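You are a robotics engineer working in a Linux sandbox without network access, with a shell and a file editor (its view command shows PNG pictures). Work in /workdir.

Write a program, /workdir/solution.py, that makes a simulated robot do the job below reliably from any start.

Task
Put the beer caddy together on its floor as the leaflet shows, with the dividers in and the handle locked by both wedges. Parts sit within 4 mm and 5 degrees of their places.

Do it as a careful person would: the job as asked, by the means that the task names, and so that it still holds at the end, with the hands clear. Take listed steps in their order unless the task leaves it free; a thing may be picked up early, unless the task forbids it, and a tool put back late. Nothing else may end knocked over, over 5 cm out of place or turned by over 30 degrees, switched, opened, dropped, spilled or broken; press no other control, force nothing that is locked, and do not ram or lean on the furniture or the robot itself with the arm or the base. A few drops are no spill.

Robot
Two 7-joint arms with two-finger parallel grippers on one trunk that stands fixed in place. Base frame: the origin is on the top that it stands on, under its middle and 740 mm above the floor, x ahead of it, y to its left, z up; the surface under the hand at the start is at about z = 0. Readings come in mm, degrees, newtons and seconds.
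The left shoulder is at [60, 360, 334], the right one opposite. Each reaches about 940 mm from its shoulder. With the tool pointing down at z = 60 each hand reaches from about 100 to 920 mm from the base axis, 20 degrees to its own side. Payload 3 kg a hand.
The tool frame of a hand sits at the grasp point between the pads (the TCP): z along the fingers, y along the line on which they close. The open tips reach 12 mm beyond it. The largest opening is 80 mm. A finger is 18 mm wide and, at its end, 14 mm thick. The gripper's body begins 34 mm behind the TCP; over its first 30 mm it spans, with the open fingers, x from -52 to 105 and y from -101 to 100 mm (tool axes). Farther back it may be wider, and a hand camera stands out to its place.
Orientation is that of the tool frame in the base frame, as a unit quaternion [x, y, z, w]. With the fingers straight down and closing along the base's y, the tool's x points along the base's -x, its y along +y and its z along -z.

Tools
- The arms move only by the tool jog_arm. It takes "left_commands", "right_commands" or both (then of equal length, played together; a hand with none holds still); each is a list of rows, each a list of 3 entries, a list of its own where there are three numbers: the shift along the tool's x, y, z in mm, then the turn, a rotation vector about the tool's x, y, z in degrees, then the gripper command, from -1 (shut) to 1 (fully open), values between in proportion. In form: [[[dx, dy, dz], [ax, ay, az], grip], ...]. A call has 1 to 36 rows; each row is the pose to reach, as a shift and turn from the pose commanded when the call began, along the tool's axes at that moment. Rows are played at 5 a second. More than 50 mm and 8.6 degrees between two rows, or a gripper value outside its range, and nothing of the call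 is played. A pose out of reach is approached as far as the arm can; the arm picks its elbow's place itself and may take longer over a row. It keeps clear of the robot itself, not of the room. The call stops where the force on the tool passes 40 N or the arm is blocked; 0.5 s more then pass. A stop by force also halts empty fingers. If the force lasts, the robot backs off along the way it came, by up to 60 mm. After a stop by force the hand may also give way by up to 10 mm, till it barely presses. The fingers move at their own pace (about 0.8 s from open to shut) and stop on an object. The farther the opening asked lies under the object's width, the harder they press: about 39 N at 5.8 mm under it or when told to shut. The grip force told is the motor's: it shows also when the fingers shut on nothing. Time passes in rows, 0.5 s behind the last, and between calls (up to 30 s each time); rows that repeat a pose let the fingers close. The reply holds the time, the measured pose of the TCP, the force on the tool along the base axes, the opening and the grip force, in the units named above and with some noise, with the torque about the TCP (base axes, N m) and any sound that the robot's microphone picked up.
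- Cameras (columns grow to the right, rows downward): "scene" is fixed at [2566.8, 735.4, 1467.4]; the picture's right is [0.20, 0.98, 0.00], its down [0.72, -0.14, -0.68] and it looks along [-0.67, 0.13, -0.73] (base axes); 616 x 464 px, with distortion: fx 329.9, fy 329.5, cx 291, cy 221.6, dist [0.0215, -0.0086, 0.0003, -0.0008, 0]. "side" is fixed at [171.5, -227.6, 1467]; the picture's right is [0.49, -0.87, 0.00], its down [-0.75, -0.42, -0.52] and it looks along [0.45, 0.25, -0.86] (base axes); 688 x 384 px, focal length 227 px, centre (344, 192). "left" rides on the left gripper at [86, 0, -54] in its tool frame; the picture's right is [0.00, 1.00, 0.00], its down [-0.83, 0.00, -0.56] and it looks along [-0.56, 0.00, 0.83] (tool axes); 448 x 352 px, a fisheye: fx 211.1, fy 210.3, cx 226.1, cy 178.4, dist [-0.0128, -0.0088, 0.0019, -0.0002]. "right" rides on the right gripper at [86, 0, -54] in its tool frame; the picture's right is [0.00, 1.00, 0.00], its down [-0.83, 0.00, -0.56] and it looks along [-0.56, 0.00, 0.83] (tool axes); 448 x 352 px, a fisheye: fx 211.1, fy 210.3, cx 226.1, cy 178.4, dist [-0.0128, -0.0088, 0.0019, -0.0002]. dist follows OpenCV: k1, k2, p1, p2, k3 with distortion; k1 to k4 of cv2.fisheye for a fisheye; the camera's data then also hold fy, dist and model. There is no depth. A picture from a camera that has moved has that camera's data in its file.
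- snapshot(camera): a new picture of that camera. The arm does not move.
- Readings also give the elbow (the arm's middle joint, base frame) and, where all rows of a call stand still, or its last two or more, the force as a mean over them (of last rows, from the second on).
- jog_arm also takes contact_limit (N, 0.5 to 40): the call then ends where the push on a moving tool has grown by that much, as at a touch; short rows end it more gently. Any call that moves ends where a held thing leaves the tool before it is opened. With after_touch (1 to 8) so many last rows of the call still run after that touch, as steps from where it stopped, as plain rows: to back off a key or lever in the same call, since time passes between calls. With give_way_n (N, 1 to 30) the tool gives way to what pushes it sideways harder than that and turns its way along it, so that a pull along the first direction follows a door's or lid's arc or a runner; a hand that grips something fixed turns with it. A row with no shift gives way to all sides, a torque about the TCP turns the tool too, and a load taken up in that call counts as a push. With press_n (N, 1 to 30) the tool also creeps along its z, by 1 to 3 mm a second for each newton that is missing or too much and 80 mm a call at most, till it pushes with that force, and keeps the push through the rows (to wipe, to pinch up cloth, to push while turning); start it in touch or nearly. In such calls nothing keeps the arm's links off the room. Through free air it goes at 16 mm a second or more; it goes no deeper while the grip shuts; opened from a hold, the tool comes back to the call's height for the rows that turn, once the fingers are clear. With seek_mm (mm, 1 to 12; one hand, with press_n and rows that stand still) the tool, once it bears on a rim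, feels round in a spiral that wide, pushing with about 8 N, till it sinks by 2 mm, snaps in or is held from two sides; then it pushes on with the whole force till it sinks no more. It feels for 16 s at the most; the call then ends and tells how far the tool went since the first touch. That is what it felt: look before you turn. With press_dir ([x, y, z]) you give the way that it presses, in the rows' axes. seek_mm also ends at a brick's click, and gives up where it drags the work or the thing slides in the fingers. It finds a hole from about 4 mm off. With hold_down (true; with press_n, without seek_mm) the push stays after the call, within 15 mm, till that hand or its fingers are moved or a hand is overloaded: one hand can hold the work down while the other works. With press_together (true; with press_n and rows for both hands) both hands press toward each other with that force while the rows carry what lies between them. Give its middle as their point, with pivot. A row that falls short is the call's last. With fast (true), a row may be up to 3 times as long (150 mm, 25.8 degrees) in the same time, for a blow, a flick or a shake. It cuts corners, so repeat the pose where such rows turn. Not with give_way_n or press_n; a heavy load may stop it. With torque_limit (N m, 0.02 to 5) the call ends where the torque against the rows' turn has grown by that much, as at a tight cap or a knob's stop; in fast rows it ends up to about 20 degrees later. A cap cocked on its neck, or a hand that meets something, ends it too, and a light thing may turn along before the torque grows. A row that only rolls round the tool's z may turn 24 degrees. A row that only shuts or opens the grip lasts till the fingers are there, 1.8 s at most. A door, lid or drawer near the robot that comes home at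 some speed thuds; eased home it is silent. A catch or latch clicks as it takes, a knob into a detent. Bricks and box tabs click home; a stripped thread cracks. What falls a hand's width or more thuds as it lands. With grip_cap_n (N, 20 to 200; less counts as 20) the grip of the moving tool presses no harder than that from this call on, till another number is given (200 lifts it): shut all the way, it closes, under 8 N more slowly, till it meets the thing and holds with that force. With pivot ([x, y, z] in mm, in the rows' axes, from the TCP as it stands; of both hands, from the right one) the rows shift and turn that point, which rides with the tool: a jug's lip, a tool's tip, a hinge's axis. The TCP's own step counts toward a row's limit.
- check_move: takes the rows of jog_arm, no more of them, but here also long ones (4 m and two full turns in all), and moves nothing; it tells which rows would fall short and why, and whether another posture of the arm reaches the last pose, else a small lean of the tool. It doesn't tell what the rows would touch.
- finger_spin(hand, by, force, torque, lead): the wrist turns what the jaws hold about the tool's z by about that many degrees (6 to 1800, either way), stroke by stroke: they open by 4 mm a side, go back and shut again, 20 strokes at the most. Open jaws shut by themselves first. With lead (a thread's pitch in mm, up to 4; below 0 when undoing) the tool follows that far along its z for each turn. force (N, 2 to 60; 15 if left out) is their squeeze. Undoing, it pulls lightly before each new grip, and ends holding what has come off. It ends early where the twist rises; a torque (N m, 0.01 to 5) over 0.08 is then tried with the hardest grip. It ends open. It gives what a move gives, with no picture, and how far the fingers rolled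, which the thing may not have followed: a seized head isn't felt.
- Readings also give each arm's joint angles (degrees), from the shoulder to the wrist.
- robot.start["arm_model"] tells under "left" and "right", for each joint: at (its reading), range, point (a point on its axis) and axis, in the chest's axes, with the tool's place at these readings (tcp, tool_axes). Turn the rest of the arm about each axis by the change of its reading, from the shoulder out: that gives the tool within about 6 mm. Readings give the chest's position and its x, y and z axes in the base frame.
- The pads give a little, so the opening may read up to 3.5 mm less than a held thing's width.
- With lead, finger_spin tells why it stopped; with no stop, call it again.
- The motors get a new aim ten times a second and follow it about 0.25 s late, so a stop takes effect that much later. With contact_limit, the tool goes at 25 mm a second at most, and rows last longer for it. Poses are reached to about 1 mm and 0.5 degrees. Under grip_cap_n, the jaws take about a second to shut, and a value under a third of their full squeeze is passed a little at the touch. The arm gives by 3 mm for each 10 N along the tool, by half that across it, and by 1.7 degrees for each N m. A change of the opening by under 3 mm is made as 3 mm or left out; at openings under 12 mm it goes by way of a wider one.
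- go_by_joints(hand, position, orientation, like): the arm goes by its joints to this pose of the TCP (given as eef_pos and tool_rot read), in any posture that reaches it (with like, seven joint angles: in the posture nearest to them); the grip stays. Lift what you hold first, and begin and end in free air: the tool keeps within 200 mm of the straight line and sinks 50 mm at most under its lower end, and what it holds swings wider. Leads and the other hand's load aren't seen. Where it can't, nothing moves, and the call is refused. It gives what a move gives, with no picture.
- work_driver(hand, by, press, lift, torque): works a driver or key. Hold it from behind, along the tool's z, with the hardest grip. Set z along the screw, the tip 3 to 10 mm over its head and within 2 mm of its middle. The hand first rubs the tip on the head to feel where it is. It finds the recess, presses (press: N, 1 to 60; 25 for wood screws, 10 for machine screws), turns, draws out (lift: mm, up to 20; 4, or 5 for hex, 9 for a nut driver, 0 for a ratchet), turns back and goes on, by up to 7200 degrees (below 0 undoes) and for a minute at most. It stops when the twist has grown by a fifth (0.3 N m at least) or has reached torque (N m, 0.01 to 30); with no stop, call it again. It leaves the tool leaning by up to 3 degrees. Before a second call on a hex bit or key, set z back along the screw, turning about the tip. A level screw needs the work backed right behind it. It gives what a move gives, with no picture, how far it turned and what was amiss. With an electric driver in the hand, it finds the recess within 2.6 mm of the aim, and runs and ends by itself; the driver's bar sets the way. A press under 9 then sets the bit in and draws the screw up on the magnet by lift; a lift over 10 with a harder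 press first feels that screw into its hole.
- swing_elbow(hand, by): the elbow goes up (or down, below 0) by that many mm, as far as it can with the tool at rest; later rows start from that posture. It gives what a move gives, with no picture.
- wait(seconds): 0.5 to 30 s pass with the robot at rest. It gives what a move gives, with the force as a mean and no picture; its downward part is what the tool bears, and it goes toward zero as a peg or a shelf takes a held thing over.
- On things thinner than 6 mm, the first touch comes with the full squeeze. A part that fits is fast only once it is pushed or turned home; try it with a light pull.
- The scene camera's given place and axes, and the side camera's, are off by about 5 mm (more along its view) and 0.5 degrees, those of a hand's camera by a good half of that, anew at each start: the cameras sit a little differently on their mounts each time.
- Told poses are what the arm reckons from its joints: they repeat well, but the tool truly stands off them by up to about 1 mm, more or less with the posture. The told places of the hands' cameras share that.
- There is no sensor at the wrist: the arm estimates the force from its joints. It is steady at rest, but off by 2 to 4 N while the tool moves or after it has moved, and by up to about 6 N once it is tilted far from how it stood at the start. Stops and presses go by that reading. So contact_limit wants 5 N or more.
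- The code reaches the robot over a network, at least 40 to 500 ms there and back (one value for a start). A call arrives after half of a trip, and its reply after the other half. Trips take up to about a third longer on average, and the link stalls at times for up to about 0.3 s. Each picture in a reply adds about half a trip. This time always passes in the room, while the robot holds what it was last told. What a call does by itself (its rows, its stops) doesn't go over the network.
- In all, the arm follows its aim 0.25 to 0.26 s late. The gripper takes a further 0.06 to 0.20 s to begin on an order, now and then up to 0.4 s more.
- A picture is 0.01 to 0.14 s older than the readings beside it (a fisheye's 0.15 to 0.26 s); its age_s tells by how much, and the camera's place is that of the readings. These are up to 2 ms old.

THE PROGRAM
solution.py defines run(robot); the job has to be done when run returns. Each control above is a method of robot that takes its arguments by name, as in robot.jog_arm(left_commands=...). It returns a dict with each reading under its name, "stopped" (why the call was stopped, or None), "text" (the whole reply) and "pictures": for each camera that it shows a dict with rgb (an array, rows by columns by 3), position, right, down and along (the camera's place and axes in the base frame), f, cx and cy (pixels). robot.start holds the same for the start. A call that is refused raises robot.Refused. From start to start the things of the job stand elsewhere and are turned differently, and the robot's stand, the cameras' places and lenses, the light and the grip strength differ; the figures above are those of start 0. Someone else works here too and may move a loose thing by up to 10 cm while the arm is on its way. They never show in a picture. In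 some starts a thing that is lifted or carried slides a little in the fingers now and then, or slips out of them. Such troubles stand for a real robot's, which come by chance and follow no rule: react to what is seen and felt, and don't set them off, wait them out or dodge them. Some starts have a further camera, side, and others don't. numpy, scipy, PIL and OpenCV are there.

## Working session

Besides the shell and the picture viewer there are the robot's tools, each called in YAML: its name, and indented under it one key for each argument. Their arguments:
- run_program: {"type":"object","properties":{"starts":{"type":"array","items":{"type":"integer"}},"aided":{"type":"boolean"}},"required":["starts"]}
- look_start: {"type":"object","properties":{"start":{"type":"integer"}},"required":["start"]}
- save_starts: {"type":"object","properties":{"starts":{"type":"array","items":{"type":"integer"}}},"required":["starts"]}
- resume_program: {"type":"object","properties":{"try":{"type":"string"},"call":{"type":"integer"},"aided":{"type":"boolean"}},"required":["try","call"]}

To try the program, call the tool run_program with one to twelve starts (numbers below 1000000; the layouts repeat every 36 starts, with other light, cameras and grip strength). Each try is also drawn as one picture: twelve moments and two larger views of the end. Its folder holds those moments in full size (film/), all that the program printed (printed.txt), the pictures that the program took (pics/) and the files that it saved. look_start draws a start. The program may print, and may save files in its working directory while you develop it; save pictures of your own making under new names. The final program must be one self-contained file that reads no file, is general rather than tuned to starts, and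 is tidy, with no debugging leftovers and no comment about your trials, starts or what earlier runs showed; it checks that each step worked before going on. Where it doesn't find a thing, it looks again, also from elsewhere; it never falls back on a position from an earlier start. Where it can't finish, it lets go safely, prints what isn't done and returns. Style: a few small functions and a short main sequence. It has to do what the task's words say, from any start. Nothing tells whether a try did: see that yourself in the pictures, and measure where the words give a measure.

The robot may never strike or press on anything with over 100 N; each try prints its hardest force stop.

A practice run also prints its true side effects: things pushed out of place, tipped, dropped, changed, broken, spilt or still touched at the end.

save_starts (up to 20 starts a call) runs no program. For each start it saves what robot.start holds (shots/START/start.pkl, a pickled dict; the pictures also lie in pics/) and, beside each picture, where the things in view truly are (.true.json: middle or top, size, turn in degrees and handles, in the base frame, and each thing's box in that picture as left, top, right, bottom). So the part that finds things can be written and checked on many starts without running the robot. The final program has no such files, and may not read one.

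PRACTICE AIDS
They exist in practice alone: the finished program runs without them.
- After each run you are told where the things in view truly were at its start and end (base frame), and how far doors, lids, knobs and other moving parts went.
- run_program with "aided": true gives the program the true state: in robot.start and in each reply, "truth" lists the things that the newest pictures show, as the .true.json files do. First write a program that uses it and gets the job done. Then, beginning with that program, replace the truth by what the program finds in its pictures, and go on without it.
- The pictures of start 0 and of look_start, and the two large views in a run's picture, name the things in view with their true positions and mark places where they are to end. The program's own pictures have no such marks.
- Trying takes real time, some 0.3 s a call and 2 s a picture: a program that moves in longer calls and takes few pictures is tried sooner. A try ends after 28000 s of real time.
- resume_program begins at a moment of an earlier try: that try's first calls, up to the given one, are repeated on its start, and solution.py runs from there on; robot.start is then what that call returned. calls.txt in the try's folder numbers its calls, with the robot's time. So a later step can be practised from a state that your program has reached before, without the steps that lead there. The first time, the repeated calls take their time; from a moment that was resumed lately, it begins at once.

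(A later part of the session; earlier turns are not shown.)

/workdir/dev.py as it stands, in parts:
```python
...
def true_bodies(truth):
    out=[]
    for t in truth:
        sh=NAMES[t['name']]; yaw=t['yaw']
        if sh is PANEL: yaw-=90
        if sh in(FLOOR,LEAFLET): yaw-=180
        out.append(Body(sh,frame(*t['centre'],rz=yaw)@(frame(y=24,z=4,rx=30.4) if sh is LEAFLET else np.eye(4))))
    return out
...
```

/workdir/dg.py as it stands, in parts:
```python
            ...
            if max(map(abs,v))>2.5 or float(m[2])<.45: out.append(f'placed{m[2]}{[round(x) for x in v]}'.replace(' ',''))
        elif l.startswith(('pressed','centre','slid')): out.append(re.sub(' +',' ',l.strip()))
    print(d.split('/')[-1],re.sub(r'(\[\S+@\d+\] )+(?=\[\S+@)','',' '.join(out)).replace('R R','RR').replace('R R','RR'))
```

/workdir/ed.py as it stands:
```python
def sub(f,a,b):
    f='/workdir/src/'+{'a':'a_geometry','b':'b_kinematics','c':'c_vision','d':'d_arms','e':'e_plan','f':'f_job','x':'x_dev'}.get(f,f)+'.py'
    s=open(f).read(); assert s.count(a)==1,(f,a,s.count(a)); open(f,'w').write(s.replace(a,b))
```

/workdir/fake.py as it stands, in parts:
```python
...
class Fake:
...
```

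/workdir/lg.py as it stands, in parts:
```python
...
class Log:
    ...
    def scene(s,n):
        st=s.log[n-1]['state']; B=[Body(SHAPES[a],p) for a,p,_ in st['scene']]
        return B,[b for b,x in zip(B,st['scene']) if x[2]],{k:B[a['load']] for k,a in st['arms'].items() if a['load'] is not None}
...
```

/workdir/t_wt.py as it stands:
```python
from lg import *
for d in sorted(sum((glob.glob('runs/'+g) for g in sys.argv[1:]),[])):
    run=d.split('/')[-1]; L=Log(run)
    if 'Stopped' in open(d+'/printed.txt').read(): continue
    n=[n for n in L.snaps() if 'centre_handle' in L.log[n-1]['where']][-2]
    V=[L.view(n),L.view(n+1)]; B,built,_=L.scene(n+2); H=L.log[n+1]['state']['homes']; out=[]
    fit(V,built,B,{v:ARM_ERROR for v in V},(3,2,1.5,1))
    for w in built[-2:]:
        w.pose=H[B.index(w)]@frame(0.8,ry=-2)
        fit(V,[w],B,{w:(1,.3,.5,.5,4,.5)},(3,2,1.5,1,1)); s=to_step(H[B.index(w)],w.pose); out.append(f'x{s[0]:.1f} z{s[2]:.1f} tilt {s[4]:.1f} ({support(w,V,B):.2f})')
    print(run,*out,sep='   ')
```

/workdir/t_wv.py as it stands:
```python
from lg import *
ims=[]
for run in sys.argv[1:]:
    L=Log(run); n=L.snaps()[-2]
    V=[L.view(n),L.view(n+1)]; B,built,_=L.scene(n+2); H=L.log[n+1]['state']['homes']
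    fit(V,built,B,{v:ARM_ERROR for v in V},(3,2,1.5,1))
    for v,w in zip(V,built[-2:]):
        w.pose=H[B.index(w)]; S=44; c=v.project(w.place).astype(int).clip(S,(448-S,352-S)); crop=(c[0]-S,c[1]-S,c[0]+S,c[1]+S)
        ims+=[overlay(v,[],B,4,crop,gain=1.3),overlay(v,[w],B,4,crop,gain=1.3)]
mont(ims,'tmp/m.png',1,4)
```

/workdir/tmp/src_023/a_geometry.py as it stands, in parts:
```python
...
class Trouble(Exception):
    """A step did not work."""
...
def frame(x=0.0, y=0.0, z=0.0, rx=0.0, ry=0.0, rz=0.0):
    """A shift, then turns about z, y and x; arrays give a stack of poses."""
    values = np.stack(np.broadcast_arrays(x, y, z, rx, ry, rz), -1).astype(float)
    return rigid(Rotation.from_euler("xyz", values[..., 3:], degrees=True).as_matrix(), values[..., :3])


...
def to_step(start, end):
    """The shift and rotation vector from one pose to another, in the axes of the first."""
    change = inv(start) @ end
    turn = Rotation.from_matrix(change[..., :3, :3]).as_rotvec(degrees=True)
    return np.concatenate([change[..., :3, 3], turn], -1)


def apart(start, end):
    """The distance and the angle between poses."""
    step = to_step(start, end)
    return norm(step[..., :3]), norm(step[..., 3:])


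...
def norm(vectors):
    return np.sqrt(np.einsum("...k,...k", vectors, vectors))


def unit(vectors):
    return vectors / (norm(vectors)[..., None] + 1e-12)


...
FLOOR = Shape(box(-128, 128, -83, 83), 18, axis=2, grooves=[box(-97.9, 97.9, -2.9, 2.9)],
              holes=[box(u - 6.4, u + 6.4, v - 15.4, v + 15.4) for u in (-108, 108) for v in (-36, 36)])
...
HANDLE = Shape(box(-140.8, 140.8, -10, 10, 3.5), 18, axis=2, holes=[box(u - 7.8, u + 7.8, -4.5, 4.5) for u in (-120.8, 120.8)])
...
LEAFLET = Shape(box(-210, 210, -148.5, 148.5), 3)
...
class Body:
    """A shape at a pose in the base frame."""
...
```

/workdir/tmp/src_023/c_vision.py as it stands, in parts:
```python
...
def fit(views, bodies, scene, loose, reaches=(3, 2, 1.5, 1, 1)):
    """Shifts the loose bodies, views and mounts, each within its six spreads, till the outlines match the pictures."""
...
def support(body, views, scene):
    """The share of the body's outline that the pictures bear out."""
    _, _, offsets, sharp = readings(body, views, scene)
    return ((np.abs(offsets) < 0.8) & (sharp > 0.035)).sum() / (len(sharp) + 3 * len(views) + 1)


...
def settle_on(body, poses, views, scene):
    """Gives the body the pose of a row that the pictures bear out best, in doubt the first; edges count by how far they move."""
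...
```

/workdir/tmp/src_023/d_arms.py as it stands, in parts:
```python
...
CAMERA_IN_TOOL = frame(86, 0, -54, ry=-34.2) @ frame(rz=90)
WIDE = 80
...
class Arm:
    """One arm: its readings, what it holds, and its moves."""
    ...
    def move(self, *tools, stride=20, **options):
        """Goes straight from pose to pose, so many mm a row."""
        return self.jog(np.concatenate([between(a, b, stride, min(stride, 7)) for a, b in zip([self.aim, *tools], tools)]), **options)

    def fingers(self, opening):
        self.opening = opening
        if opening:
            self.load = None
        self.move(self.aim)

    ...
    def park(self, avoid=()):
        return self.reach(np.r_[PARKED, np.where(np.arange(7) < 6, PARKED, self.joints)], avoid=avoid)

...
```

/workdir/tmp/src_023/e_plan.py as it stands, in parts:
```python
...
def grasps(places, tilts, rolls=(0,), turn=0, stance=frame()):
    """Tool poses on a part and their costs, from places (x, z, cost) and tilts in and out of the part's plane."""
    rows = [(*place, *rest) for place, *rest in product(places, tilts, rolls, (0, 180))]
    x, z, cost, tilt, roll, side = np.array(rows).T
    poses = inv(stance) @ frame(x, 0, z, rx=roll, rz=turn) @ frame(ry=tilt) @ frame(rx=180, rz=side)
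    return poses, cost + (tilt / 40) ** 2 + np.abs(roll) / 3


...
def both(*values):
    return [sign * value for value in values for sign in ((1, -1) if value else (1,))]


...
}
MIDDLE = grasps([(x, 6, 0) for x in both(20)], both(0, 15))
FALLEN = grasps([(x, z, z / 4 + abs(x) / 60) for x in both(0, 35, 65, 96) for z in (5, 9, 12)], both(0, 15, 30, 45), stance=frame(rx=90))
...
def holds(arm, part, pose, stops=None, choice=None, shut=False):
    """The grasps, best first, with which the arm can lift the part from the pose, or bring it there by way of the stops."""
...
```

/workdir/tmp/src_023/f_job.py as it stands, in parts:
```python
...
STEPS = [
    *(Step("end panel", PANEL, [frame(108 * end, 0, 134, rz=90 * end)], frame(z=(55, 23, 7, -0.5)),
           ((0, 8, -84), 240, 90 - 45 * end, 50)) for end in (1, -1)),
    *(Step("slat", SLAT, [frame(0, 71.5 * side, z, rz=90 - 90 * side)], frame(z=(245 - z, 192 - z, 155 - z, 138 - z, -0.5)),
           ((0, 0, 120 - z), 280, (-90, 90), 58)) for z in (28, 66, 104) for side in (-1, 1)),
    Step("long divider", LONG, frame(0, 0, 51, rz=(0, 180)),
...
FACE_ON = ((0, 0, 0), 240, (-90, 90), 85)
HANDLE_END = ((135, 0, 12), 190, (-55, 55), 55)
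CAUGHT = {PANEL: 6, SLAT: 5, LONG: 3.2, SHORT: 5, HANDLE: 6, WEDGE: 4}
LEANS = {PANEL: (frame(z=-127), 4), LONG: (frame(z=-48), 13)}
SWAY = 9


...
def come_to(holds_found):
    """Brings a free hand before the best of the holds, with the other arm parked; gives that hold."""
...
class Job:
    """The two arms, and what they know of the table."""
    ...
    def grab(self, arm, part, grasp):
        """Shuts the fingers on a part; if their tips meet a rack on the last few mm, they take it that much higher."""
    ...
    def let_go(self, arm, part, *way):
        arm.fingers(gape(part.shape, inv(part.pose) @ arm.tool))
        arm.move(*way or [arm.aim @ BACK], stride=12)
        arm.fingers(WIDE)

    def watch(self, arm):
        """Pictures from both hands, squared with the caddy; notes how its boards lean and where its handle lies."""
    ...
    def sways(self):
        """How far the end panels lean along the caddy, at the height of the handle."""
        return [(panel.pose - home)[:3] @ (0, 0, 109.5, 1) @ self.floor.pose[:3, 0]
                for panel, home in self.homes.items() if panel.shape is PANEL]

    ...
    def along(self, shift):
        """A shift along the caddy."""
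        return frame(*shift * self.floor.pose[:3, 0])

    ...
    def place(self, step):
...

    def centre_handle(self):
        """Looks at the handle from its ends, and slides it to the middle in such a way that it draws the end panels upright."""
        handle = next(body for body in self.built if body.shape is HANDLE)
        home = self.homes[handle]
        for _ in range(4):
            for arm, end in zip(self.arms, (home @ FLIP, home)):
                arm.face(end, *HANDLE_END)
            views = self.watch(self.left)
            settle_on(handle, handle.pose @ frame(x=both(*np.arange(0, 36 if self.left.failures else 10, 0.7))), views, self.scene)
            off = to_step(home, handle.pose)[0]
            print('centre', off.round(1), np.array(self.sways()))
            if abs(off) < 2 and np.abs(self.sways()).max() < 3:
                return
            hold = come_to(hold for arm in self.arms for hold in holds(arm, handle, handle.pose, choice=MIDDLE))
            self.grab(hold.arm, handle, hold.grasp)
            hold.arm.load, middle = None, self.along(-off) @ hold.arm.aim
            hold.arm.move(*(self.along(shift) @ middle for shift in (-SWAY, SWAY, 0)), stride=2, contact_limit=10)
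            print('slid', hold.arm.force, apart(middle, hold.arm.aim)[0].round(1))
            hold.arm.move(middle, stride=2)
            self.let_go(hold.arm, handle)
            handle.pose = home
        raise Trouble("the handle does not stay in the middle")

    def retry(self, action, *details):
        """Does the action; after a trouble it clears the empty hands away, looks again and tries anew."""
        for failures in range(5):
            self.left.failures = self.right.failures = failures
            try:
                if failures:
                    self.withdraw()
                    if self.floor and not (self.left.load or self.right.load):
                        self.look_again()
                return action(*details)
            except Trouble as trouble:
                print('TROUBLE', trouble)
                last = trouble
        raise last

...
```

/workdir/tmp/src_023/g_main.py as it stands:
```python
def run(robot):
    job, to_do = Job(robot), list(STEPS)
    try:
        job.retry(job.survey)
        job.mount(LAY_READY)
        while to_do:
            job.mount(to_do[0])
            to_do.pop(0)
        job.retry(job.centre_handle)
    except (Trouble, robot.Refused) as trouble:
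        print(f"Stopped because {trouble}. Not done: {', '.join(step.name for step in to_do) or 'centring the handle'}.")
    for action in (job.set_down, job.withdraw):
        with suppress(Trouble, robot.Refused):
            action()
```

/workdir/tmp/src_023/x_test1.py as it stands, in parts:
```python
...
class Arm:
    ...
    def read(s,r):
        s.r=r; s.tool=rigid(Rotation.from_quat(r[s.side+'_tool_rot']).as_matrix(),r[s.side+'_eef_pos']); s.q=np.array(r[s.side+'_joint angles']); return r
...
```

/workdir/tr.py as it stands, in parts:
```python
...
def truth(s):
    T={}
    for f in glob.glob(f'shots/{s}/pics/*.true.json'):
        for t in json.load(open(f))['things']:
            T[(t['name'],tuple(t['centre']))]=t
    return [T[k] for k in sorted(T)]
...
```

View /workdir/tmp/m.png

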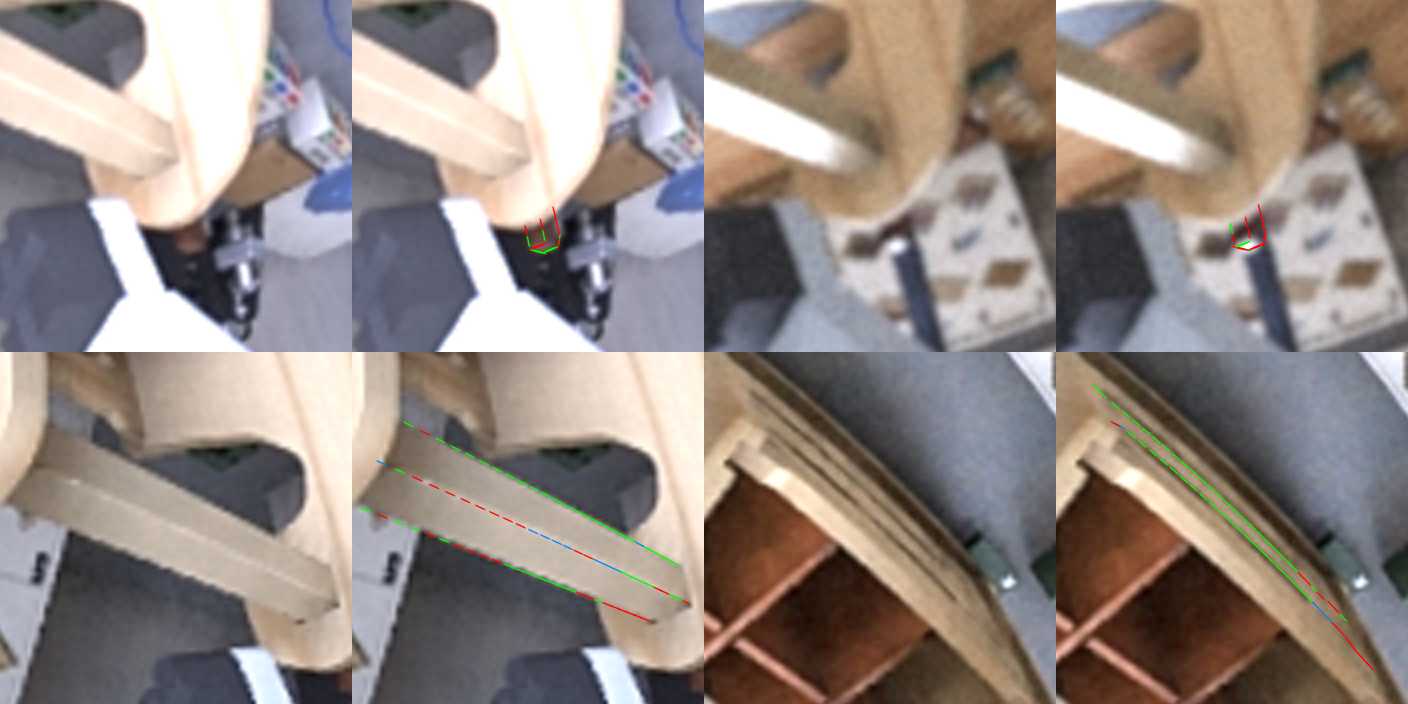

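```bash
cd /workdir && sed -i 's/built\[-2:\]/sorted((b for b in built if b.shape is WEDGE),key=lambda b:b.place[0])/' t_wv.py t_wt.py && python t_wv.py 023_start42 022_start39 && python t_wt.py '02*' | awk '{print $1,$5,$6,$10,$11}' | paste - -
```

```text
020_start24 -3.1 (0.70) -4.3 (0.71)	020_start25 -1.9 (0.68) -4.0 (0.72)
020_start27 -6.1 (0.55) -2.5 (0.81)	020_start29 -4.7 (0.72) -2.1 (0.81)
020_start30 -3.4 (0.66) -1.2 (0.77)	021_start31 -3.1 (0.67) -4.0 (0.71)
021_start32 -4.6 (0.67) -1.9 (0.78)	021_start33 -2.6 (0.71) -0.4 (0.77)
021_start34 -4.4 (0.71) -2.9 (0.83)	022_start35 -3.7 (0.67) -4.0 (0.82)
022_start36 -3.9 (0.66) -2.9 (0.64)	022_start37 -2.4 (0.66) -4.7 (0.70)
022_start38 -5.6 (0.68) -2.5 (0.76)	022_start39 -2.6 (0.75) -0.9 (0.74)
022_start40 -5.9 (0.70) -3.3 (0.76)	023_start41 -3.4 (0.61) -3.6 (0.75)
023_start42 -0.8 (0.65) -7.7 (0.78)	023_start43 -1.4 (0.66) -6.4 (0.70)
023_start44 -3.1 (0.70) -5.5 (0.72)	023_start45 -2.9 (0.71) -4.7 (0.74)
```

View /workdir/tmp/m.png

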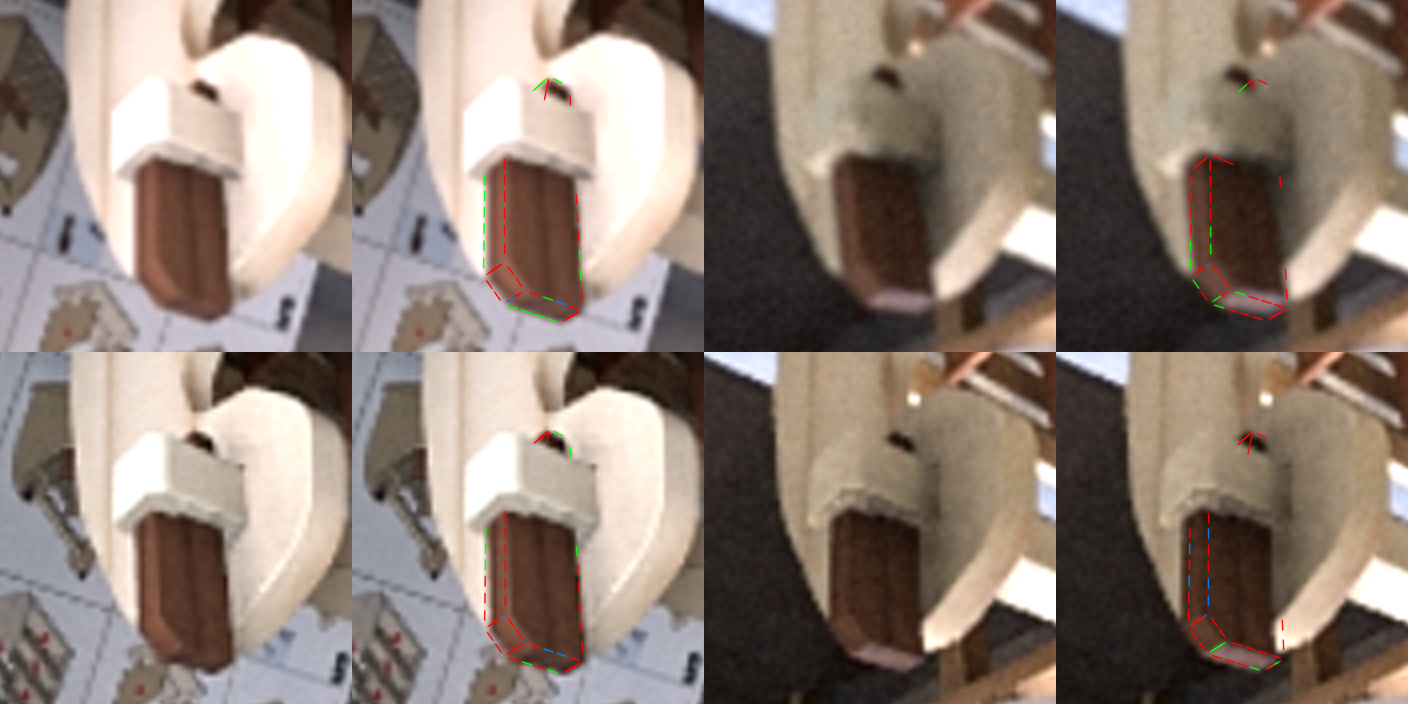

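```bash
cd /workdir && python - <<'E'
from ed import sub
sub('e', '''MIDDLE = grasps(''', '''BESIDE = grasps([(22.8, 14.5, 0)], [8], both(0, 8, 16))
MIDDLE = grasps(''')
sub('f', "SWAY = 9\n", "SWINGS = (-9, 9, -7, 5.5, -4, 3, -2, 1, 0)\nSHOVES = (4.5, 4, 2.3)\n")
sub('f', "HANDLE_END = ((135, 0, 12), 190, (-55, 55), 55)\n", "HANDLE_END = ((135, 0, 12), 190, (-55, 55), 55)\nWEDGE_SIDE = ((125, 0, 12), 170, (-80, 80), 70)\n")
s=open('src/f_job.py').read()
a=s.index("    def centre_handle(self):"); b=s.index("    def retry(self")
s=s[:a]+'''    def view_ends(self, sight):
        """Pictures of both ends of the handle, one from each hand."""
        for arm, end in zip(self.arms, self.floor.pose @ frame(z=243, rz=(180, 0))):
            arm.face(end, *sight)
        return self.watch(self.left)

    def centre_handle(self):
        """Slides the handle to the middle, in swings that die away, so that it draws the end panels upright."""
        handle = next(body for body in self.built if body.shape is HANDLE)
        for slack in (3.5, 4, 5, 6):
            views = self.view_ends(HANDLE_END)
            settle_on(handle, handle.pose @ frame(x=both(*np.arange(0, 10, 0.7))), views, self.scene)
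            off = to_step(self.homes[handle], handle.pose)[0]
            print('centre', off.round(1), np.array(self.sways()))
            if np.abs([1.7 * off, *self.sways()]).max() < slack:
                return
            hold = come_to(hold for arm in self.arms for hold in holds(arm, handle, handle.pose, choice=MIDDLE))
            self.grab(hold.arm, handle, hold.grasp)
            hold.arm.load, middle = None, self.along(-off) @ hold.arm.aim
            hold.arm.move(*(self.along(shift) @ middle for shift in SWINGS), stride=3, contact_limit=10)
            print('slid', hold.arm.force, apart(middle, hold.arm.aim)[0].round(1))
            hold.arm.move(middle, stride=2)
            self.let_go(hold.arm, handle)
            handle.pose = self.homes[handle]
        raise Trouble("the handle does not stay in the middle")

    def shove(self, wedge, depth):
        """Pushes the foot of a wedge's head toward its panel, with the side of the shut fingertips."""
        stops = frame((20, 12, -depth), 0, (50, 0, 0))
        hold = come_to(hold for arm in self.arms for hold in holds(arm, wedge, self.homes[wedge], stops, BESIDE, shut=True))
        above, beside, against = hold.pose @ stops @ hold.grasp
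        hold.arm.fingers(0)
        if hold.arm.move(beside, contact_limit=8):
            hold.arm.move(against, stride=1, contact_limit=8)
        print('shoved', hold.arm.side, hold.arm.force, to_step(against, hold.arm.tool))
        hold.arm.move(above, stride=8)
        hold.arm.fingers(WIDE)

    def right_wedges(self):
        """Sets the wedges flat against their panels; the shoves get shorter, so that the panels end upright."""
        for wedge, depth in zip(self.built[-2:] * 2, SHOVES):
            self.shove(wedge, depth)
        views = self.view_ends(WEDGE_SIDE)
        for wedge in self.built[-2:]:
            wedge.pose = self.homes[wedge] @ frame(ry=-2)
            fit(views, [wedge], self.scene, {wedge: (1.5, 0.3, 0.5, 0.5, 4, 0.5)})
            print('wedge', to_step(self.homes[wedge], wedge.pose), round(support(wedge, views, self.scene), 2), np.array(self.sways()))
            if max(apart(self.homes[wedge], wedge.pose)) > 3.5:
                raise Trouble("a wedge does not stand straight")

'''+s[b:]
open('src/f_job.py','w').write(s)
sub('g_main', "        job.retry(job.centre_handle)\n", "        job.retry(job.centre_handle)\n        job.retry(job.right_wedges)\n")
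sub('g_main', "'centring the handle'", "'squaring handle and wedges'")
E
cat > t_sn.py <<'E'
from fake import *
import dev
dev.Arm.look=dev.Arm.settle=lambda s:None; dev.settle_on=lambda b,p,*a:setattr(b,'pose',p[0]); dev.fit=lambda *a,**k:None; dev.support=lambda *a:1
_f=Arm.face
def face(s,pose,target,*a,**k):
    _f(s,pose,target,*a,**k); d=(s.tool@CAMERA_IN_TOOL)[:3,3]-pose[:3]@(*target,1); print(f'eye {norm(d):.0f} az{np.degrees(np.arctan2(d[1],d[0])):.0f} sl{np.degrees(np.arccos(unit(d)[2])):.0f}',end=' | ')
Arm.face=face
_c=dev.come_to
def come(h):
    h=list(h); r=_c(h); print(len(h),r.arm.side,round(r.cost,1),(r.pose@r.grasp)[:3,[0,2]].T.round(2).tolist(),end=' | '); return r
dev.come_to=come; dev.print=lambda *a,**k:None
for n in map(int,sys.argv[1:]):
    R=Fake(n); J=Job(R); J.scene+=true_bodies(truth(n)); J.floor=[b for b in J.scene if b.shape is FLOOR][0]; J.built.append(J.floor)
    if not any(b.shape is LEAFLET for b in J.scene): J.scene.append(Body(LEAFLET,frame(598,J.floor.place[1]-247,138,rx=30.2)))
    for a in J.arms: a.move(frame(z=max(450-a.aim[2,3],0))@a.aim,stride=40)
    J.right.park(); J.left.park(); J.scene[:]=[b for b in J.scene if b.shape in (FLOOR,LEAFLET)]
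    for st in STEPS:
        p=Body(st.shape,J.floor.pose@st.goals[0]); J.homes[p]=p.pose; J.built.append(p); J.scene.append(p)
    print(n,end=' '); J.centre_handle(); t=R.t
    try: J.right_wedges()
    except Trouble as e: print('TROUBLE',e)
    print(round(R.t-t),flush=True)
E
python build.py 0 14; (python t_sn.py 0 9 26 > tmp/a.txt 2>&1 & python t_sn.py 18 33 28 > tmp/b.txt 2>&1; wait); cat tmp/a.txt tmp/b.txt
```

```text
0 eye 190 az125 sl55 | eye 190 az-55 sl55 | 20 left 0.5 [[0.99, -0.0, 0.14], [0.14, -0.0, -0.99]] | 10 right 0.5 [[-0.99, 0.0, 0.14], [-0.14, 0.0, -0.99]] | 20 left 0.5 [[0.99, -0.0, 0.14], [0.14, -0.0, -0.99]] | eye 170 az100 sl70 | eye 170 az-80 sl70 | 48
9 eye 190 az125 sl55 | eye 190 az-55 sl55 | 20 left 0.5 [[-0.99, 0.0, -0.14], [0.14, 0.0, -0.99]] | 10 right 0.5 [[-0.99, 0.0, 0.14], [-0.14, 0.0, -0.99]] | 20 left 0.5 [[-0.99, 0.0, -0.14], [0.14, 0.0, -0.99]] | eye 170 az100 sl70 | eye 170 az-80 sl70 | 49
26 eye 190 az125 sl55 | eye 190 az-55 sl55 | 20 left 0.5 [[0.99, -0.0, 0.14], [0.14, -0.0, -0.99]] | 10 right 0.5 [[-0.99, 0.0, 0.14], [-0.14, 0.0, -0.99]] | 20 left 0.5 [[0.99, -0.0, 0.14], [0.14, -0.0, -0.99]] | eye 170 az100 sl70 | eye 170 az-80 sl70 | 50
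18 eye 190 az125 sl55 | eye 190 az-55 sl55 | 20 left 0.5 [[0.99, -0.0, 0.14], [0.14, -0.0, -0.99]] | 10 right 0.5 [[-0.99, 0.0, 0.14], [-0.14, 0.0, -0.99]] | 20 left 0.5 [[0.99, -0.0, 0.14], [0.14, -0.0, -0.99]] | eye 170 az100 sl70 | eye 170 az-80 sl70 | 54
33 eye 190 az125 sl55 | eye 190 az-55 sl55 | 20 left 0.5 [[-0.99, 0.0, -0.14], [0.14, 0.0, -0.99]] | 10 right 0.5 [[-0.99, 0.0, 0.14], [-0.14, 0.0, -0.99]] | 20 left 0.5 [[-0.99, 0.0, -0.14], [0.14, 0.0, -0.99]] | eye 170 az100 sl70 | eye 170 az-80 sl70 | 49
28 eye 190 az125 sl55 | eye 190 az-55 sl55 | 20 left 0.5 [[0.99, -0.0, 0.14], [0.14, -0.0, -0.99]] | 10 right 0.5 [[-0.99, 0.0, 0.14], [-0.14, 0.0, -0.99]] | 20 left 0.5 [[0.99, -0.0, 0.14], [0.14, -0.0, -0.99]] | eye 170 az100 sl70 | eye 170 az-80 sl70 | 50
```

```bash
cd /workdir && cat >> src/x_dev.py <<'E'
_rw = Job.right_wedges
def _creep(job):
    _rw(job)
    job.left.robot.wait(seconds=30)
    views = job.watch(job.left)
    for wedge in job.built[-2:]:
        fit(views, [wedge], job.scene, {wedge: (1.5, 0.3, 0.5, 0.5, 4, 0.5)})
        print('later', to_step(job.homes[wedge], wedge.pose))
Job.right_wedges = _creep
E
sed -i "s/l.startswith(('pressed','centre','slid'))/l.startswith(('pressed','centre','slid','wedge','later'))/" dg.py
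python build.py 0 14 && grep -c "def shove" solution.py && python -c "import solution"
```

```text
1
```

run_program:
  starts: [46,47,48,49]

```text
start 46: the program ran to its end; ended at 1918 s after 1029 calls; force stops 0; side effects: none; picture: runs/024_start46/film.png
truly, at the start (base frame, mm): end panel middle [850.0, -300.0, 145.0], turned 90.0 degrees; side slat middle [820.0, -110.0, 23.0], turned -90.0 degrees; side slat middle [782.0, -110.0, 23.0], turned -90.0 degrees; side slat middle [744.0, -110.0, 23.0], turned -90.0 degrees; short divider middle [875.0, -130.0, 49.0], turned -90.0 degrees; walnut wedge middle [730.0, -285.0, 36.0], turned 0.0 degrees; end panel middle [270.0, -300.0, 145.0], turned 90.0 degrees; side slat middle [376.0, -110.0, 23.0], turned -90.0 degrees; side slat middle [338.0, -110.0, 23.0], turned -90.0 degrees; side slat middle [267.0, -149.0, 19.0], turned -96.0 degrees; short divider middle [921.0, -130.0, 49.0], turned -90.0 degrees; walnut wedge middle [390.0, -285.0, 36.0], turned -180.0 degrees; long divider middle [225.0, -120.0, 52.0], turned -90.0 degrees; handle bar middle [574.0, 22.0, 9.0], turned 179.0 degrees; caddy leaflet middle [542.0, -427.0, 133.0], turned 179.0 degrees; caddy floor middle [560.0, -165.0, 9.0], turned 180.0 degrees
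truly, at the end (base frame, mm): end panel middle [669.0, -166.0, 143.0], turned 180.0 degrees; side slat middle [560.0, -94.0, 113.0], turned 180.0 degrees; side slat middle [560.0, -237.0, 113.0], turned 180.0 degrees; side slat middle [561.0, -237.0, 75.0], turned 0.0 degrees; short divider middle [594.0, -165.0, 63.0], turned -90.0 degrees; walnut wedge middle [685.0, -166.0, 262.0], turned 0.0 degrees; end panel middle [453.0, -165.0, 143.0], turned 0.0 degrees; side slat middle [561.0, -94.0, 37.0], turned 0.0 degrees; side slat middle [561.0, -237.0, 37.0], turned 180.0 degrees; side slat middle [561.0, -94.0, 75.0], turned 180.0 degrees; short divider middle [526.0, -165.0, 63.0], turned -90.0 degrees; walnut wedge middle [436.0, -165.0, 262.0], turned 180.0 degrees; long divider middle [560.0, -165.0, 60.0], turned 0.0 degrees; handle bar middle [560.0, -166.0, 252.0], turned 180.0 degrees
0.0 -4.0 -0.0] 0.68 [-1.7  1.7]
TROUBLE a wedge does not stand straight
shoved left [-2.3  1.7  1.6] [-0.1  0.3  0.3 -0.0 -0.0 -0.1]
shoved right [ 0.2 -0.2  0.4] [ 0.2  0.3  0.2 -0.2  0.1 -0.0]
shoved left [-2.6  0.6  1.1] [-0.1  0.6 -0.3 -0.1  0.1  0.2]
wedge [-1.9 -0.1 -0.2  0.0 -3.2 -0.0] 0.64 [-2.2  3.3]
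wedge [-1.4 -0.0 -0.2 -0.1 -0.8 -0.1] 0.75 [-2.2  3.3]
later [-1.9 -0.1 -0.1  0.1 -3.2 -0.0]
later [-1.4 -0.0 -0.2 -0.1 -1.1 -0.1]
cpu 401 
--------------------------------------------------------------------------------------------------------------------------------------------------------------------------------------------------------------------------------------------------------------------------------------------------------------------------------------------------------------------------------------------------------------------------------------------------------------------------------------------------------------------------------------------------------------------------------------------------------------------------------------------------------------------------------------------------------------------------------------------------------------------------------------------------------------------------------------------------------------------------------------------------------------------------------------------------------------------------------------------------------------------------------------------------------------------------------------------------------------------------------------------------------------------------------------------------------------------------------------------------------------------------------------------------------------------------------------------------------------------------------------------------------------------------------------------------------------------------------------------------------------------------------------------------------------------------------------------------------------------------------------------------------------------------------------------------------------------------------------------------------------------------------------------------------------------------------------------------------------------------------------------------------------------------------------------------------------------------------------------------------------------------------------------------------------------------------------------------------------------------------

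start 47: the program ran to its end; ended at 1656 s after 788 calls; force stops 0; side effects: none; picture: runs/024_start47/film.png
truly, at the start (base frame, mm): end panel middle [850.0, -300.0, 145.0], turned 90.0 degrees; side slat middle [820.0, -110.0, 23.0], turned -90.0 degrees; side slat middle [782.0, -110.0, 23.0], turned -90.0 degrees; side slat middle [744.0, -110.0, 23.0], turned -90.0 degrees; short divider middle [875.0, -130.0, 49.0], turned -90.0 degrees; walnut wedge middle [730.0, -285.0, 36.0], turned 0.0 degrees; end panel middle [270.0, -300.0, 145.0], turned 90.0 degrees; side slat middle [376.0, -110.0, 23.0], turned -90.0 degrees; side slat middle [338.0, -110.0, 23.0], turned -90.0 degrees; side slat middle [300.0, -110.0, 23.0], turned -90.0 degrees; short divider middle [921.0, -130.0, 49.0], turned -90.0 degrees; walnut wedge middle [390.0, -285.0, 36.0], turned -180.0 degrees; long divider middle [225.0, -120.0, 52.0], turned -90.0 degrees; handle bar middle [580.0, -14.0, 9.0], turned 171.0 degrees; caddy leaflet middle [500.0, -430.0, 133.0], turned -177.0 degrees; caddy floor middle [560.0, -165.0, 9.0], turned 180.0 degrees
truly, at the end (base frame, mm): end panel middle [668.0, -165.0, 143.0], turned 180.0 degrees; side slat middle [561.0, -94.0, 75.0], turned 180.0 degrees; side slat middle [560.0, -237.0, 113.0], turned 180.0 degrees; side slat middle [560.0, -237.0, 75.0], turned 0.0 degrees; short divider middle [595.0, -165.0, 63.0], turned -90.0 degrees; walnut wedge middle [685.0, -165.0, 262.0], turned 0.0 degrees; end panel middle [452.0, -164.0, 143.0], turned 0.0 degrees; side slat middle [561.0, -93.0, 37.0], turned 180.0 degrees; side slat middle [560.0, -237.0, 37.0], turned 180.0 degrees; side slat middle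 [560.0, -94.0, 113.0], turned 180.0 degrees; short divider middle [527.0, -165.0, 63.0], turned -90.0 degrees; walnut wedge middle [436.0, -165.0, 262.0], turned 180.0 degrees; long divider middle [561.0, -165.0, 60.0], turned 0.0 degrees; handle bar middle [561.0, -165.0, 252.0], turned 180.0 degrees
along as the tool got
pressed [1.5 0.1 1.6] -0.2
centre 1.3 [-1.1  1.7]
shoved left [-0.9 -1.0  0.8] [-0.6 -0.2 -0.0  0.0  0.0 -0.1]
shoved right [ 1.1 -1.9 -0.7] [ 0.0 -0.0 -0.4 -0.2 -0.2 -0.0]
shoved left [-1.7 -1.2 -1.1] [ 0.1 -0.8 -0.6 -0.0 -0.1  0.1]
wedge [-0.7  0.1 -0.1 -0.1 -1.0 -0.1] 0.69 [-1.7  1.1]
wedge [-1.0  0.1 -0.1 -0.1 -1.1 -0.0] 0.72 [-1.7  1.1]
later [-0.7  0.1 -0.2 -0.0 -0.9 -0.1]
later [-1.0  0.1 -0.1 -0.1 -1.1 -0.0]
cpu 369 
-------------------------------------------------------------------------------------------------------------------------------------------------------------------------------------------------------------------------------------------------------------------------------------------------------------------------------------------------------------------------------------------------------------------------------------------------------------------------------------------------------------------------------------------------------------------------------------------------------------------------------------------------------------------------------------------------------------------------------------------------------------------------------------------------------------------------------------------------------------------------------------------------------------------------------------------------------------------------------------------------------------------------------------------------------------------------------------------------------------------------------------------------------------------------------------------------------------------------------------------------------------------------------------------------------------------------------------------------------------------------------------------------------------------------------------------------------------------------------------------------------------------------------------------------------------------------------------------------------------------------------------------------------------------------------------------------------------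-------------------------------------------------------------------------------------------------------------------------------------------------------------------------------------------------------------------------------------------------------------------------------------------------------------------------------------------------------------------------------------------------------------------

start 48: the program ran to its end; ended at 1577 s after 787 calls; force stops 0; side effects: none; picture: runs/024_start48/film.png
truly, at the start (base frame, mm): end panel middle [850.0, -300.0, 145.0], turned 90.0 degrees; side slat middle [820.0, -110.0, 23.0], turned -90.0 degrees; side slat middle [782.0, -110.0, 23.0], turned -90.0 degrees; side slat middle [744.0, -110.0, 23.0], turned -90.0 degrees; short divider middle [875.0, -130.0, 49.0], turned -90.0 degrees; walnut wedge middle [730.0, -285.0, 36.0], turned 0.0 degrees; end panel middle [270.0, -300.0, 145.0], turned 90.0 degrees; side slat middle [376.0, -110.0, 23.0], turned -90.0 degrees; side slat middle [338.0, -110.0, 23.0], turned -90.0 degrees; side slat middle [300.0, -110.0, 23.0], turned -90.0 degrees; short divider middle [921.0, -130.0, 49.0], turned -90.0 degrees; walnut wedge middle [390.0, -285.0, 36.0], turned -180.0 degrees; long divider middle [225.0, -120.0, 52.0], turned -90.0 degrees; handle bar middle [374.0, 32.0, 9.0], turned -1.0 degrees; caddy leaflet middle [634.0, -433.0, 133.0], turned -177.0 degrees; caddy floor middle [560.0, -165.0, 9.0], turned 180.0 degrees
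truly, at the end (base frame, mm): end panel middle [668.0, -165.0, 143.0], turned 180.0 degrees; side slat middle [560.0, -94.0, 75.0], turned 180.0 degrees; side slat middle [559.0, -237.0, 113.0], turned 0.0 degrees; side slat middle [560.0, -237.0, 75.0], turned 0.0 degrees; short divider middle [594.0, -165.0, 63.0], turned -90.0 degrees; walnut wedge middle [684.0, -166.0, 262.0], turned 0.0 degrees; end panel middle [452.0, -165.0, 143.0], turned 0.0 degrees; side slat middle [560.0, -94.0, 37.0], turned 180.0 degrees; side slat middle [560.0, -237.0, 37.0], turned 180.0 degrees; side slat middle [560.0, -94.0, 113.0], turned 180.0 degrees; short divider middle [526.0, -165.0, 63.0], turned -90.0 degrees; walnut wedge middle [436.0, -165.0, 263.0], turned 180.0 degrees; long divider middle [560.0, -165.0, 60.0], turned 0.0 degrees; handle bar middle [560.0, -166.0, 252.0], turned 180.0 degrees
ng as the tool got
pressed [ 1.2 -0.2  1.0] -1.0
centre 0.5 [-1.1  1.1]
shoved left [-1.4  1.4 -1.1] [ 0.1 -0.1  0.4  0.0  0.1 -0.2]
shoved right [ 0.8 -0.4  1.3] [-0.1  0.5 -0.0  0.2  0.1  0.2]
shoved left [-0.4  0.7 -2.0] [-0.1 -0.1 -0.4  0.1  0.1 -0.1]
wedge [-0.9  0.0 -0.1 -0.1 -0.1 -0.1] 0.75 [-2.2  1.1]
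wedge [-2.0 -0.0 -0.3 -0.0 -1.1 -0.0] 0.72 [-2.2  1.1]
later [-0.9  0.0 -0.1 -0.1 -0.1 -0.1]
later [-2.0  0.0 -0.3 -0.0 -1.2 -0.0]
cpu 366 
--------------------------------------------------------------------------------------------------------------------------------------------------------------------------------------------------------------------------------------------------------------------------------------------------------------------------------------------------------------------------------------------------------------------------------------------------------------------------------------------------------------------------------------------------------------------------------------------------------------------------------------------------------------------------------------------------------------------------------------------------------------------------------------------------------------------------------------------------------------------------------------------------------------------------------------------------------------------------------------------------------------------------------------------------------------------------------------------------------------------------------------------------------------------------------------------------------------------------------------------------------------------------------------------------------------------------------------------------------------------------------------------------------------------------------------------------------------------------------------------------------------------------------------------------------------------------------------------------------------------------------------------------------------------------------------------------------------------------------------------------------------------------------------------------------------------------------------------------------------------------------------------------------------------------------------------------------------------------------------------------------------------------------------------------------------------------------------------------------------------------------

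start 49: the program ran to its end; ended at 1419 s after 800 calls; force stops 0; side effects: none; picture: runs/024_start49/film.png
truly, at the start (base frame, mm): end panel middle [850.0, -300.0, 145.0], turned 90.0 degrees; side slat middle [820.0, -110.0, 23.0], turned -90.0 degrees; side slat middle [782.0, -110.0, 23.0], turned -90.0 degrees; side slat middle [744.0, -110.0, 23.0], turned -90.0 degrees; short divider middle [875.0, -130.0, 49.0], turned -90.0 degrees; walnut wedge middle [730.0, -285.0, 36.0], turned 0.0 degrees; end panel middle [270.0, -300.0, 145.0], turned 90.0 degrees; side slat middle [376.0, -110.0, 23.0], turned -90.0 degrees; side slat middle [338.0, -110.0, 23.0], turned -90.0 degrees; side slat middle [285.0, -147.0, 19.0], turned -100.0 degrees; short divider middle [921.0, -130.0, 49.0], turned -90.0 degrees; walnut wedge middle [390.0, -285.0, 36.0], turned -180.0 degrees; long divider middle [225.0, -120.0, 52.0], turned -90.0 degrees; handle bar middle [542.0, -48.0, 9.0], turned -177.0 degrees; caddy leaflet middle [664.0, -427.0, 133.0], turned 178.0 degrees; caddy floor middle [560.0, -165.0, 9.0], turned 180.0 degrees
truly, at the end (base frame, mm): end panel middle [668.0, -165.0, 143.0], turned 180.0 degrees; side slat middle [560.0, -93.0, 75.0], turned 180.0 degrees; side slat middle [560.0, -236.0, 113.0], turned 180.0 degrees; side slat middle [560.0, -236.0, 75.0], turned 0.0 degrees; short divider middle [595.0, -165.0, 63.0], turned -90.0 degrees; walnut wedge middle [684.0, -165.0, 263.0], turned 0.0 degrees; end panel middle [452.0, -164.0, 143.0], turned 0.0 degrees; side slat middle [561.0, -93.0, 37.0], turned 180.0 degrees; side slat middle [560.0, -236.0, 37.0], turned 180.0 degrees; side slat middle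 [560.0, -93.0, 113.0], turned 180.0 degrees; short divider middle [526.0, -165.0, 63.0], turned -90.0 degrees; walnut wedge middle [435.0, -164.0, 262.0], turned 180.0 degrees; long divider middle [561.0, -165.0, 60.0], turned 0.0 degrees; handle bar middle [559.0, -165.0, 252.0], turned 0.0 degrees
along as the tool got
pressed [-1.4  1.0  1.0] -0.4
centre -0.6 [-0.6  1.1]
shoved left [0.3 1.6 0.5] [-0.3  0.0 -0.0 -0.1  0.0 -0.0]
shoved right [-0.2 -0.2 -0.6] [ 0.4  0.1 -0.3  0.0  0.0 -0.0]
shoved left [-1.6  1.1 -0.8] [-0.1  0.0 -0.1  0.1 -0.1  0.2]
wedge [-0.4  0.1 -0.1 -0.1 -2.3 -0.1] 0.8 [-1.7  1.1]
wedge [-1.5  0.1  0.0 -0.1 -0.1 -0.0] 0.75 [-1.7  1.1]
later [-0.4  0.1 -0.1 -0.1 -2.3 -0.1]
later [-1.5  0.1  0.1 -0.0 -0.0 -0.1]
cpu 351 
---------------------------------------------------------------------------------------------------------------------------------------------------------------------------------------------------------------------------------------------------------------------------------------------------------------------------------------------------------------------------------------------------------------------------------------------------------------------------------------------------------------------------------------------------------------------------------------------------------------------------------------------------------------------------------------------------------------------------------------------------------------------------------------------------------------------------------------------------------------------------------------------------------------------------------------------------------------------------------------------------------------------------------------------------------------------------------------------------------------------------------------------------------------------------------------------------------------------------------------------------------------------------------------------------------------------------------------------------------------------------------------------------------------------------------------------------------------------------------------------------------------------------------------------------------------------------------------------------------------------------------------------------------------------------------------------------------------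-----------------------------------------------------------------------------------------------------------------------------------------------------------------------------------------------------------------------------------------------------------------------------------------------------------------------------------------------------------------------------------------------------------------
```

```bash
cd /workdir && rm -rf tmp/src_024 && cp -r src tmp/src_024 && python dg.py '024*' | sed -E 's/pressed \[[^]]*\]/P/g; s/slid \[[^]]*\] 0.0/slid/g; s/later.*//' | cut -c1-1300; python t_wv.py 024_start46 024_start47 024_start49; grep -E "shoved" runs/024_start46/printed.txt | head -6
```

```text
024_start46 [3@189] RR [4@247] RRR [6@370] RRRRR [7@436] R [8@494] lag3.8 lag3.6 lag3.7 lag3.5 [10@602] placed0.76[1,0,29,0,2,0] #663t P 0.1 [11@665] lag0.9sw[6, 8] lag2.4sw[16, 8] lag0.4sw[9, 10] lag0.4sw[9, 7] [12@716] centre 3.3 [6.1 3.3] slid centre -0.7 [-1.7 2.8] placed0.27[0,0,-1,0,0,0] #772t P 0.5 [13@774] centre -0.2 [-2.2 2.8] hand0.71[1,2,-8,-1,0,0] #819t P 1.1 centre 0.6 [-1.7 2.8] wedge [ 0.2 -0.1 -0.4 0.1 -5.9 -0.0] 0.84 [-2.2 2.2] !!a wedge does not stand straight wedge [-2.0 -0.1 0.1 0.0 -4.0 -0.0] 0.69 [-1.7 3.9] !!a wedge does not stand straight wedge [-0.8 -0.0 -0.4 0.0 -4.0 -0.0] 0.68 [-1.7 1.7] !!a wedge does not stand straight wedge [-1.9 -0.1 -0.2 0.0 -3.2 -0.0] 0.64 [-2.2 3.3] wedge [-1.4 -0.0 -0.2 -0.1 -0.8 -0.1] 0.75 [-2.2 3.3] 
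024_start47 [2@144] #179t [4@245] RRR [11@615] lag0.4sw[9, -1] [12@663] centre -0.6 [-1.1 0.0] #703t P -0.2 [13@705] centre 1.0 [-1.1 1.1] placed0.51[1,0,0,0,-3,0] #744t P -0.2 centre 1.3 [-1.1 1.7] wedge [-0.7 0.1 -0.1 -0.1 -1.0 -0.1] 0.69 [-1.7 1.1] wedge [-1.0 0.1 -0.1 -0.1 -1.1 -0.0] 0.72 [-1.7 1.1] 
024_start48 [2@144] #179t [4@245] RRR [5@307] R [12@661] centre 0.5 [-1.7 1.1] #701t P 0.2 [13@703] centre -0.0 [-1.1 1.1] #743t P -1.0 centre 0.5 [-1.1 1.1] wedge [-0.9 0.0 -0.1 -0.1 -0.1 -0.1] 0.75 [-2.2 1.1] wedge [-2.0 -0.0 -0.3 -0.0 -1.1 -0.0] 0.72 [-2.2 1.1] 
024_start49 [3@189] RR [4@250] RR [7@422] R [10@570] hand0.77[-4,-1,0,0,5,0] [11@624] lag-0.0sw[8, 9] lag0.5sw[9, 9] lag1.4sw[9, 7] [12@672] centre -0.1 [0.0 1.1] R placed0.41[1,0,-1,0,-1,0] #714t P -0.1 [13@716] centre -0.3 [0.0 1.1] #756t P -0.4 centre -0.6 [-0.6 1.1] wedge [-0.4 0.1 -0.1 -0.1 -2.3 -0.1] 0.8 [-1.7 1.1] wedge [-1.5 0.1 0.0 -0.1 -0.1 -0.0] 0.75 [-1.7 1.1] 
shoved left [-1.8  2.4  0.7] [ 0.1 -0.4  0.2  0.0 -0.1  0.1]
shoved right [ 0.8  0.7 -0.8] [-0.2 -0.3 -0.0 -0.1  0.0 -0.0]
shoved left [-2.0 -0.5  0.8] [-0.3 -0.7 -0.0  0.1  0.1  0.1]
shoved left [-2.7  0.3  0.5] [-0.1  0.5  0.1  0.2 -0.1 -0.0]
shoved right [ 1.1 -0.7  0.6] [ 0.3  0.1  0.0 -0.2 -0.0  0.2]
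shoved left [-1.2  2.1  0.5] [ 0.1 -0.5 -0.1 -0.1  0.2  0.2]
```

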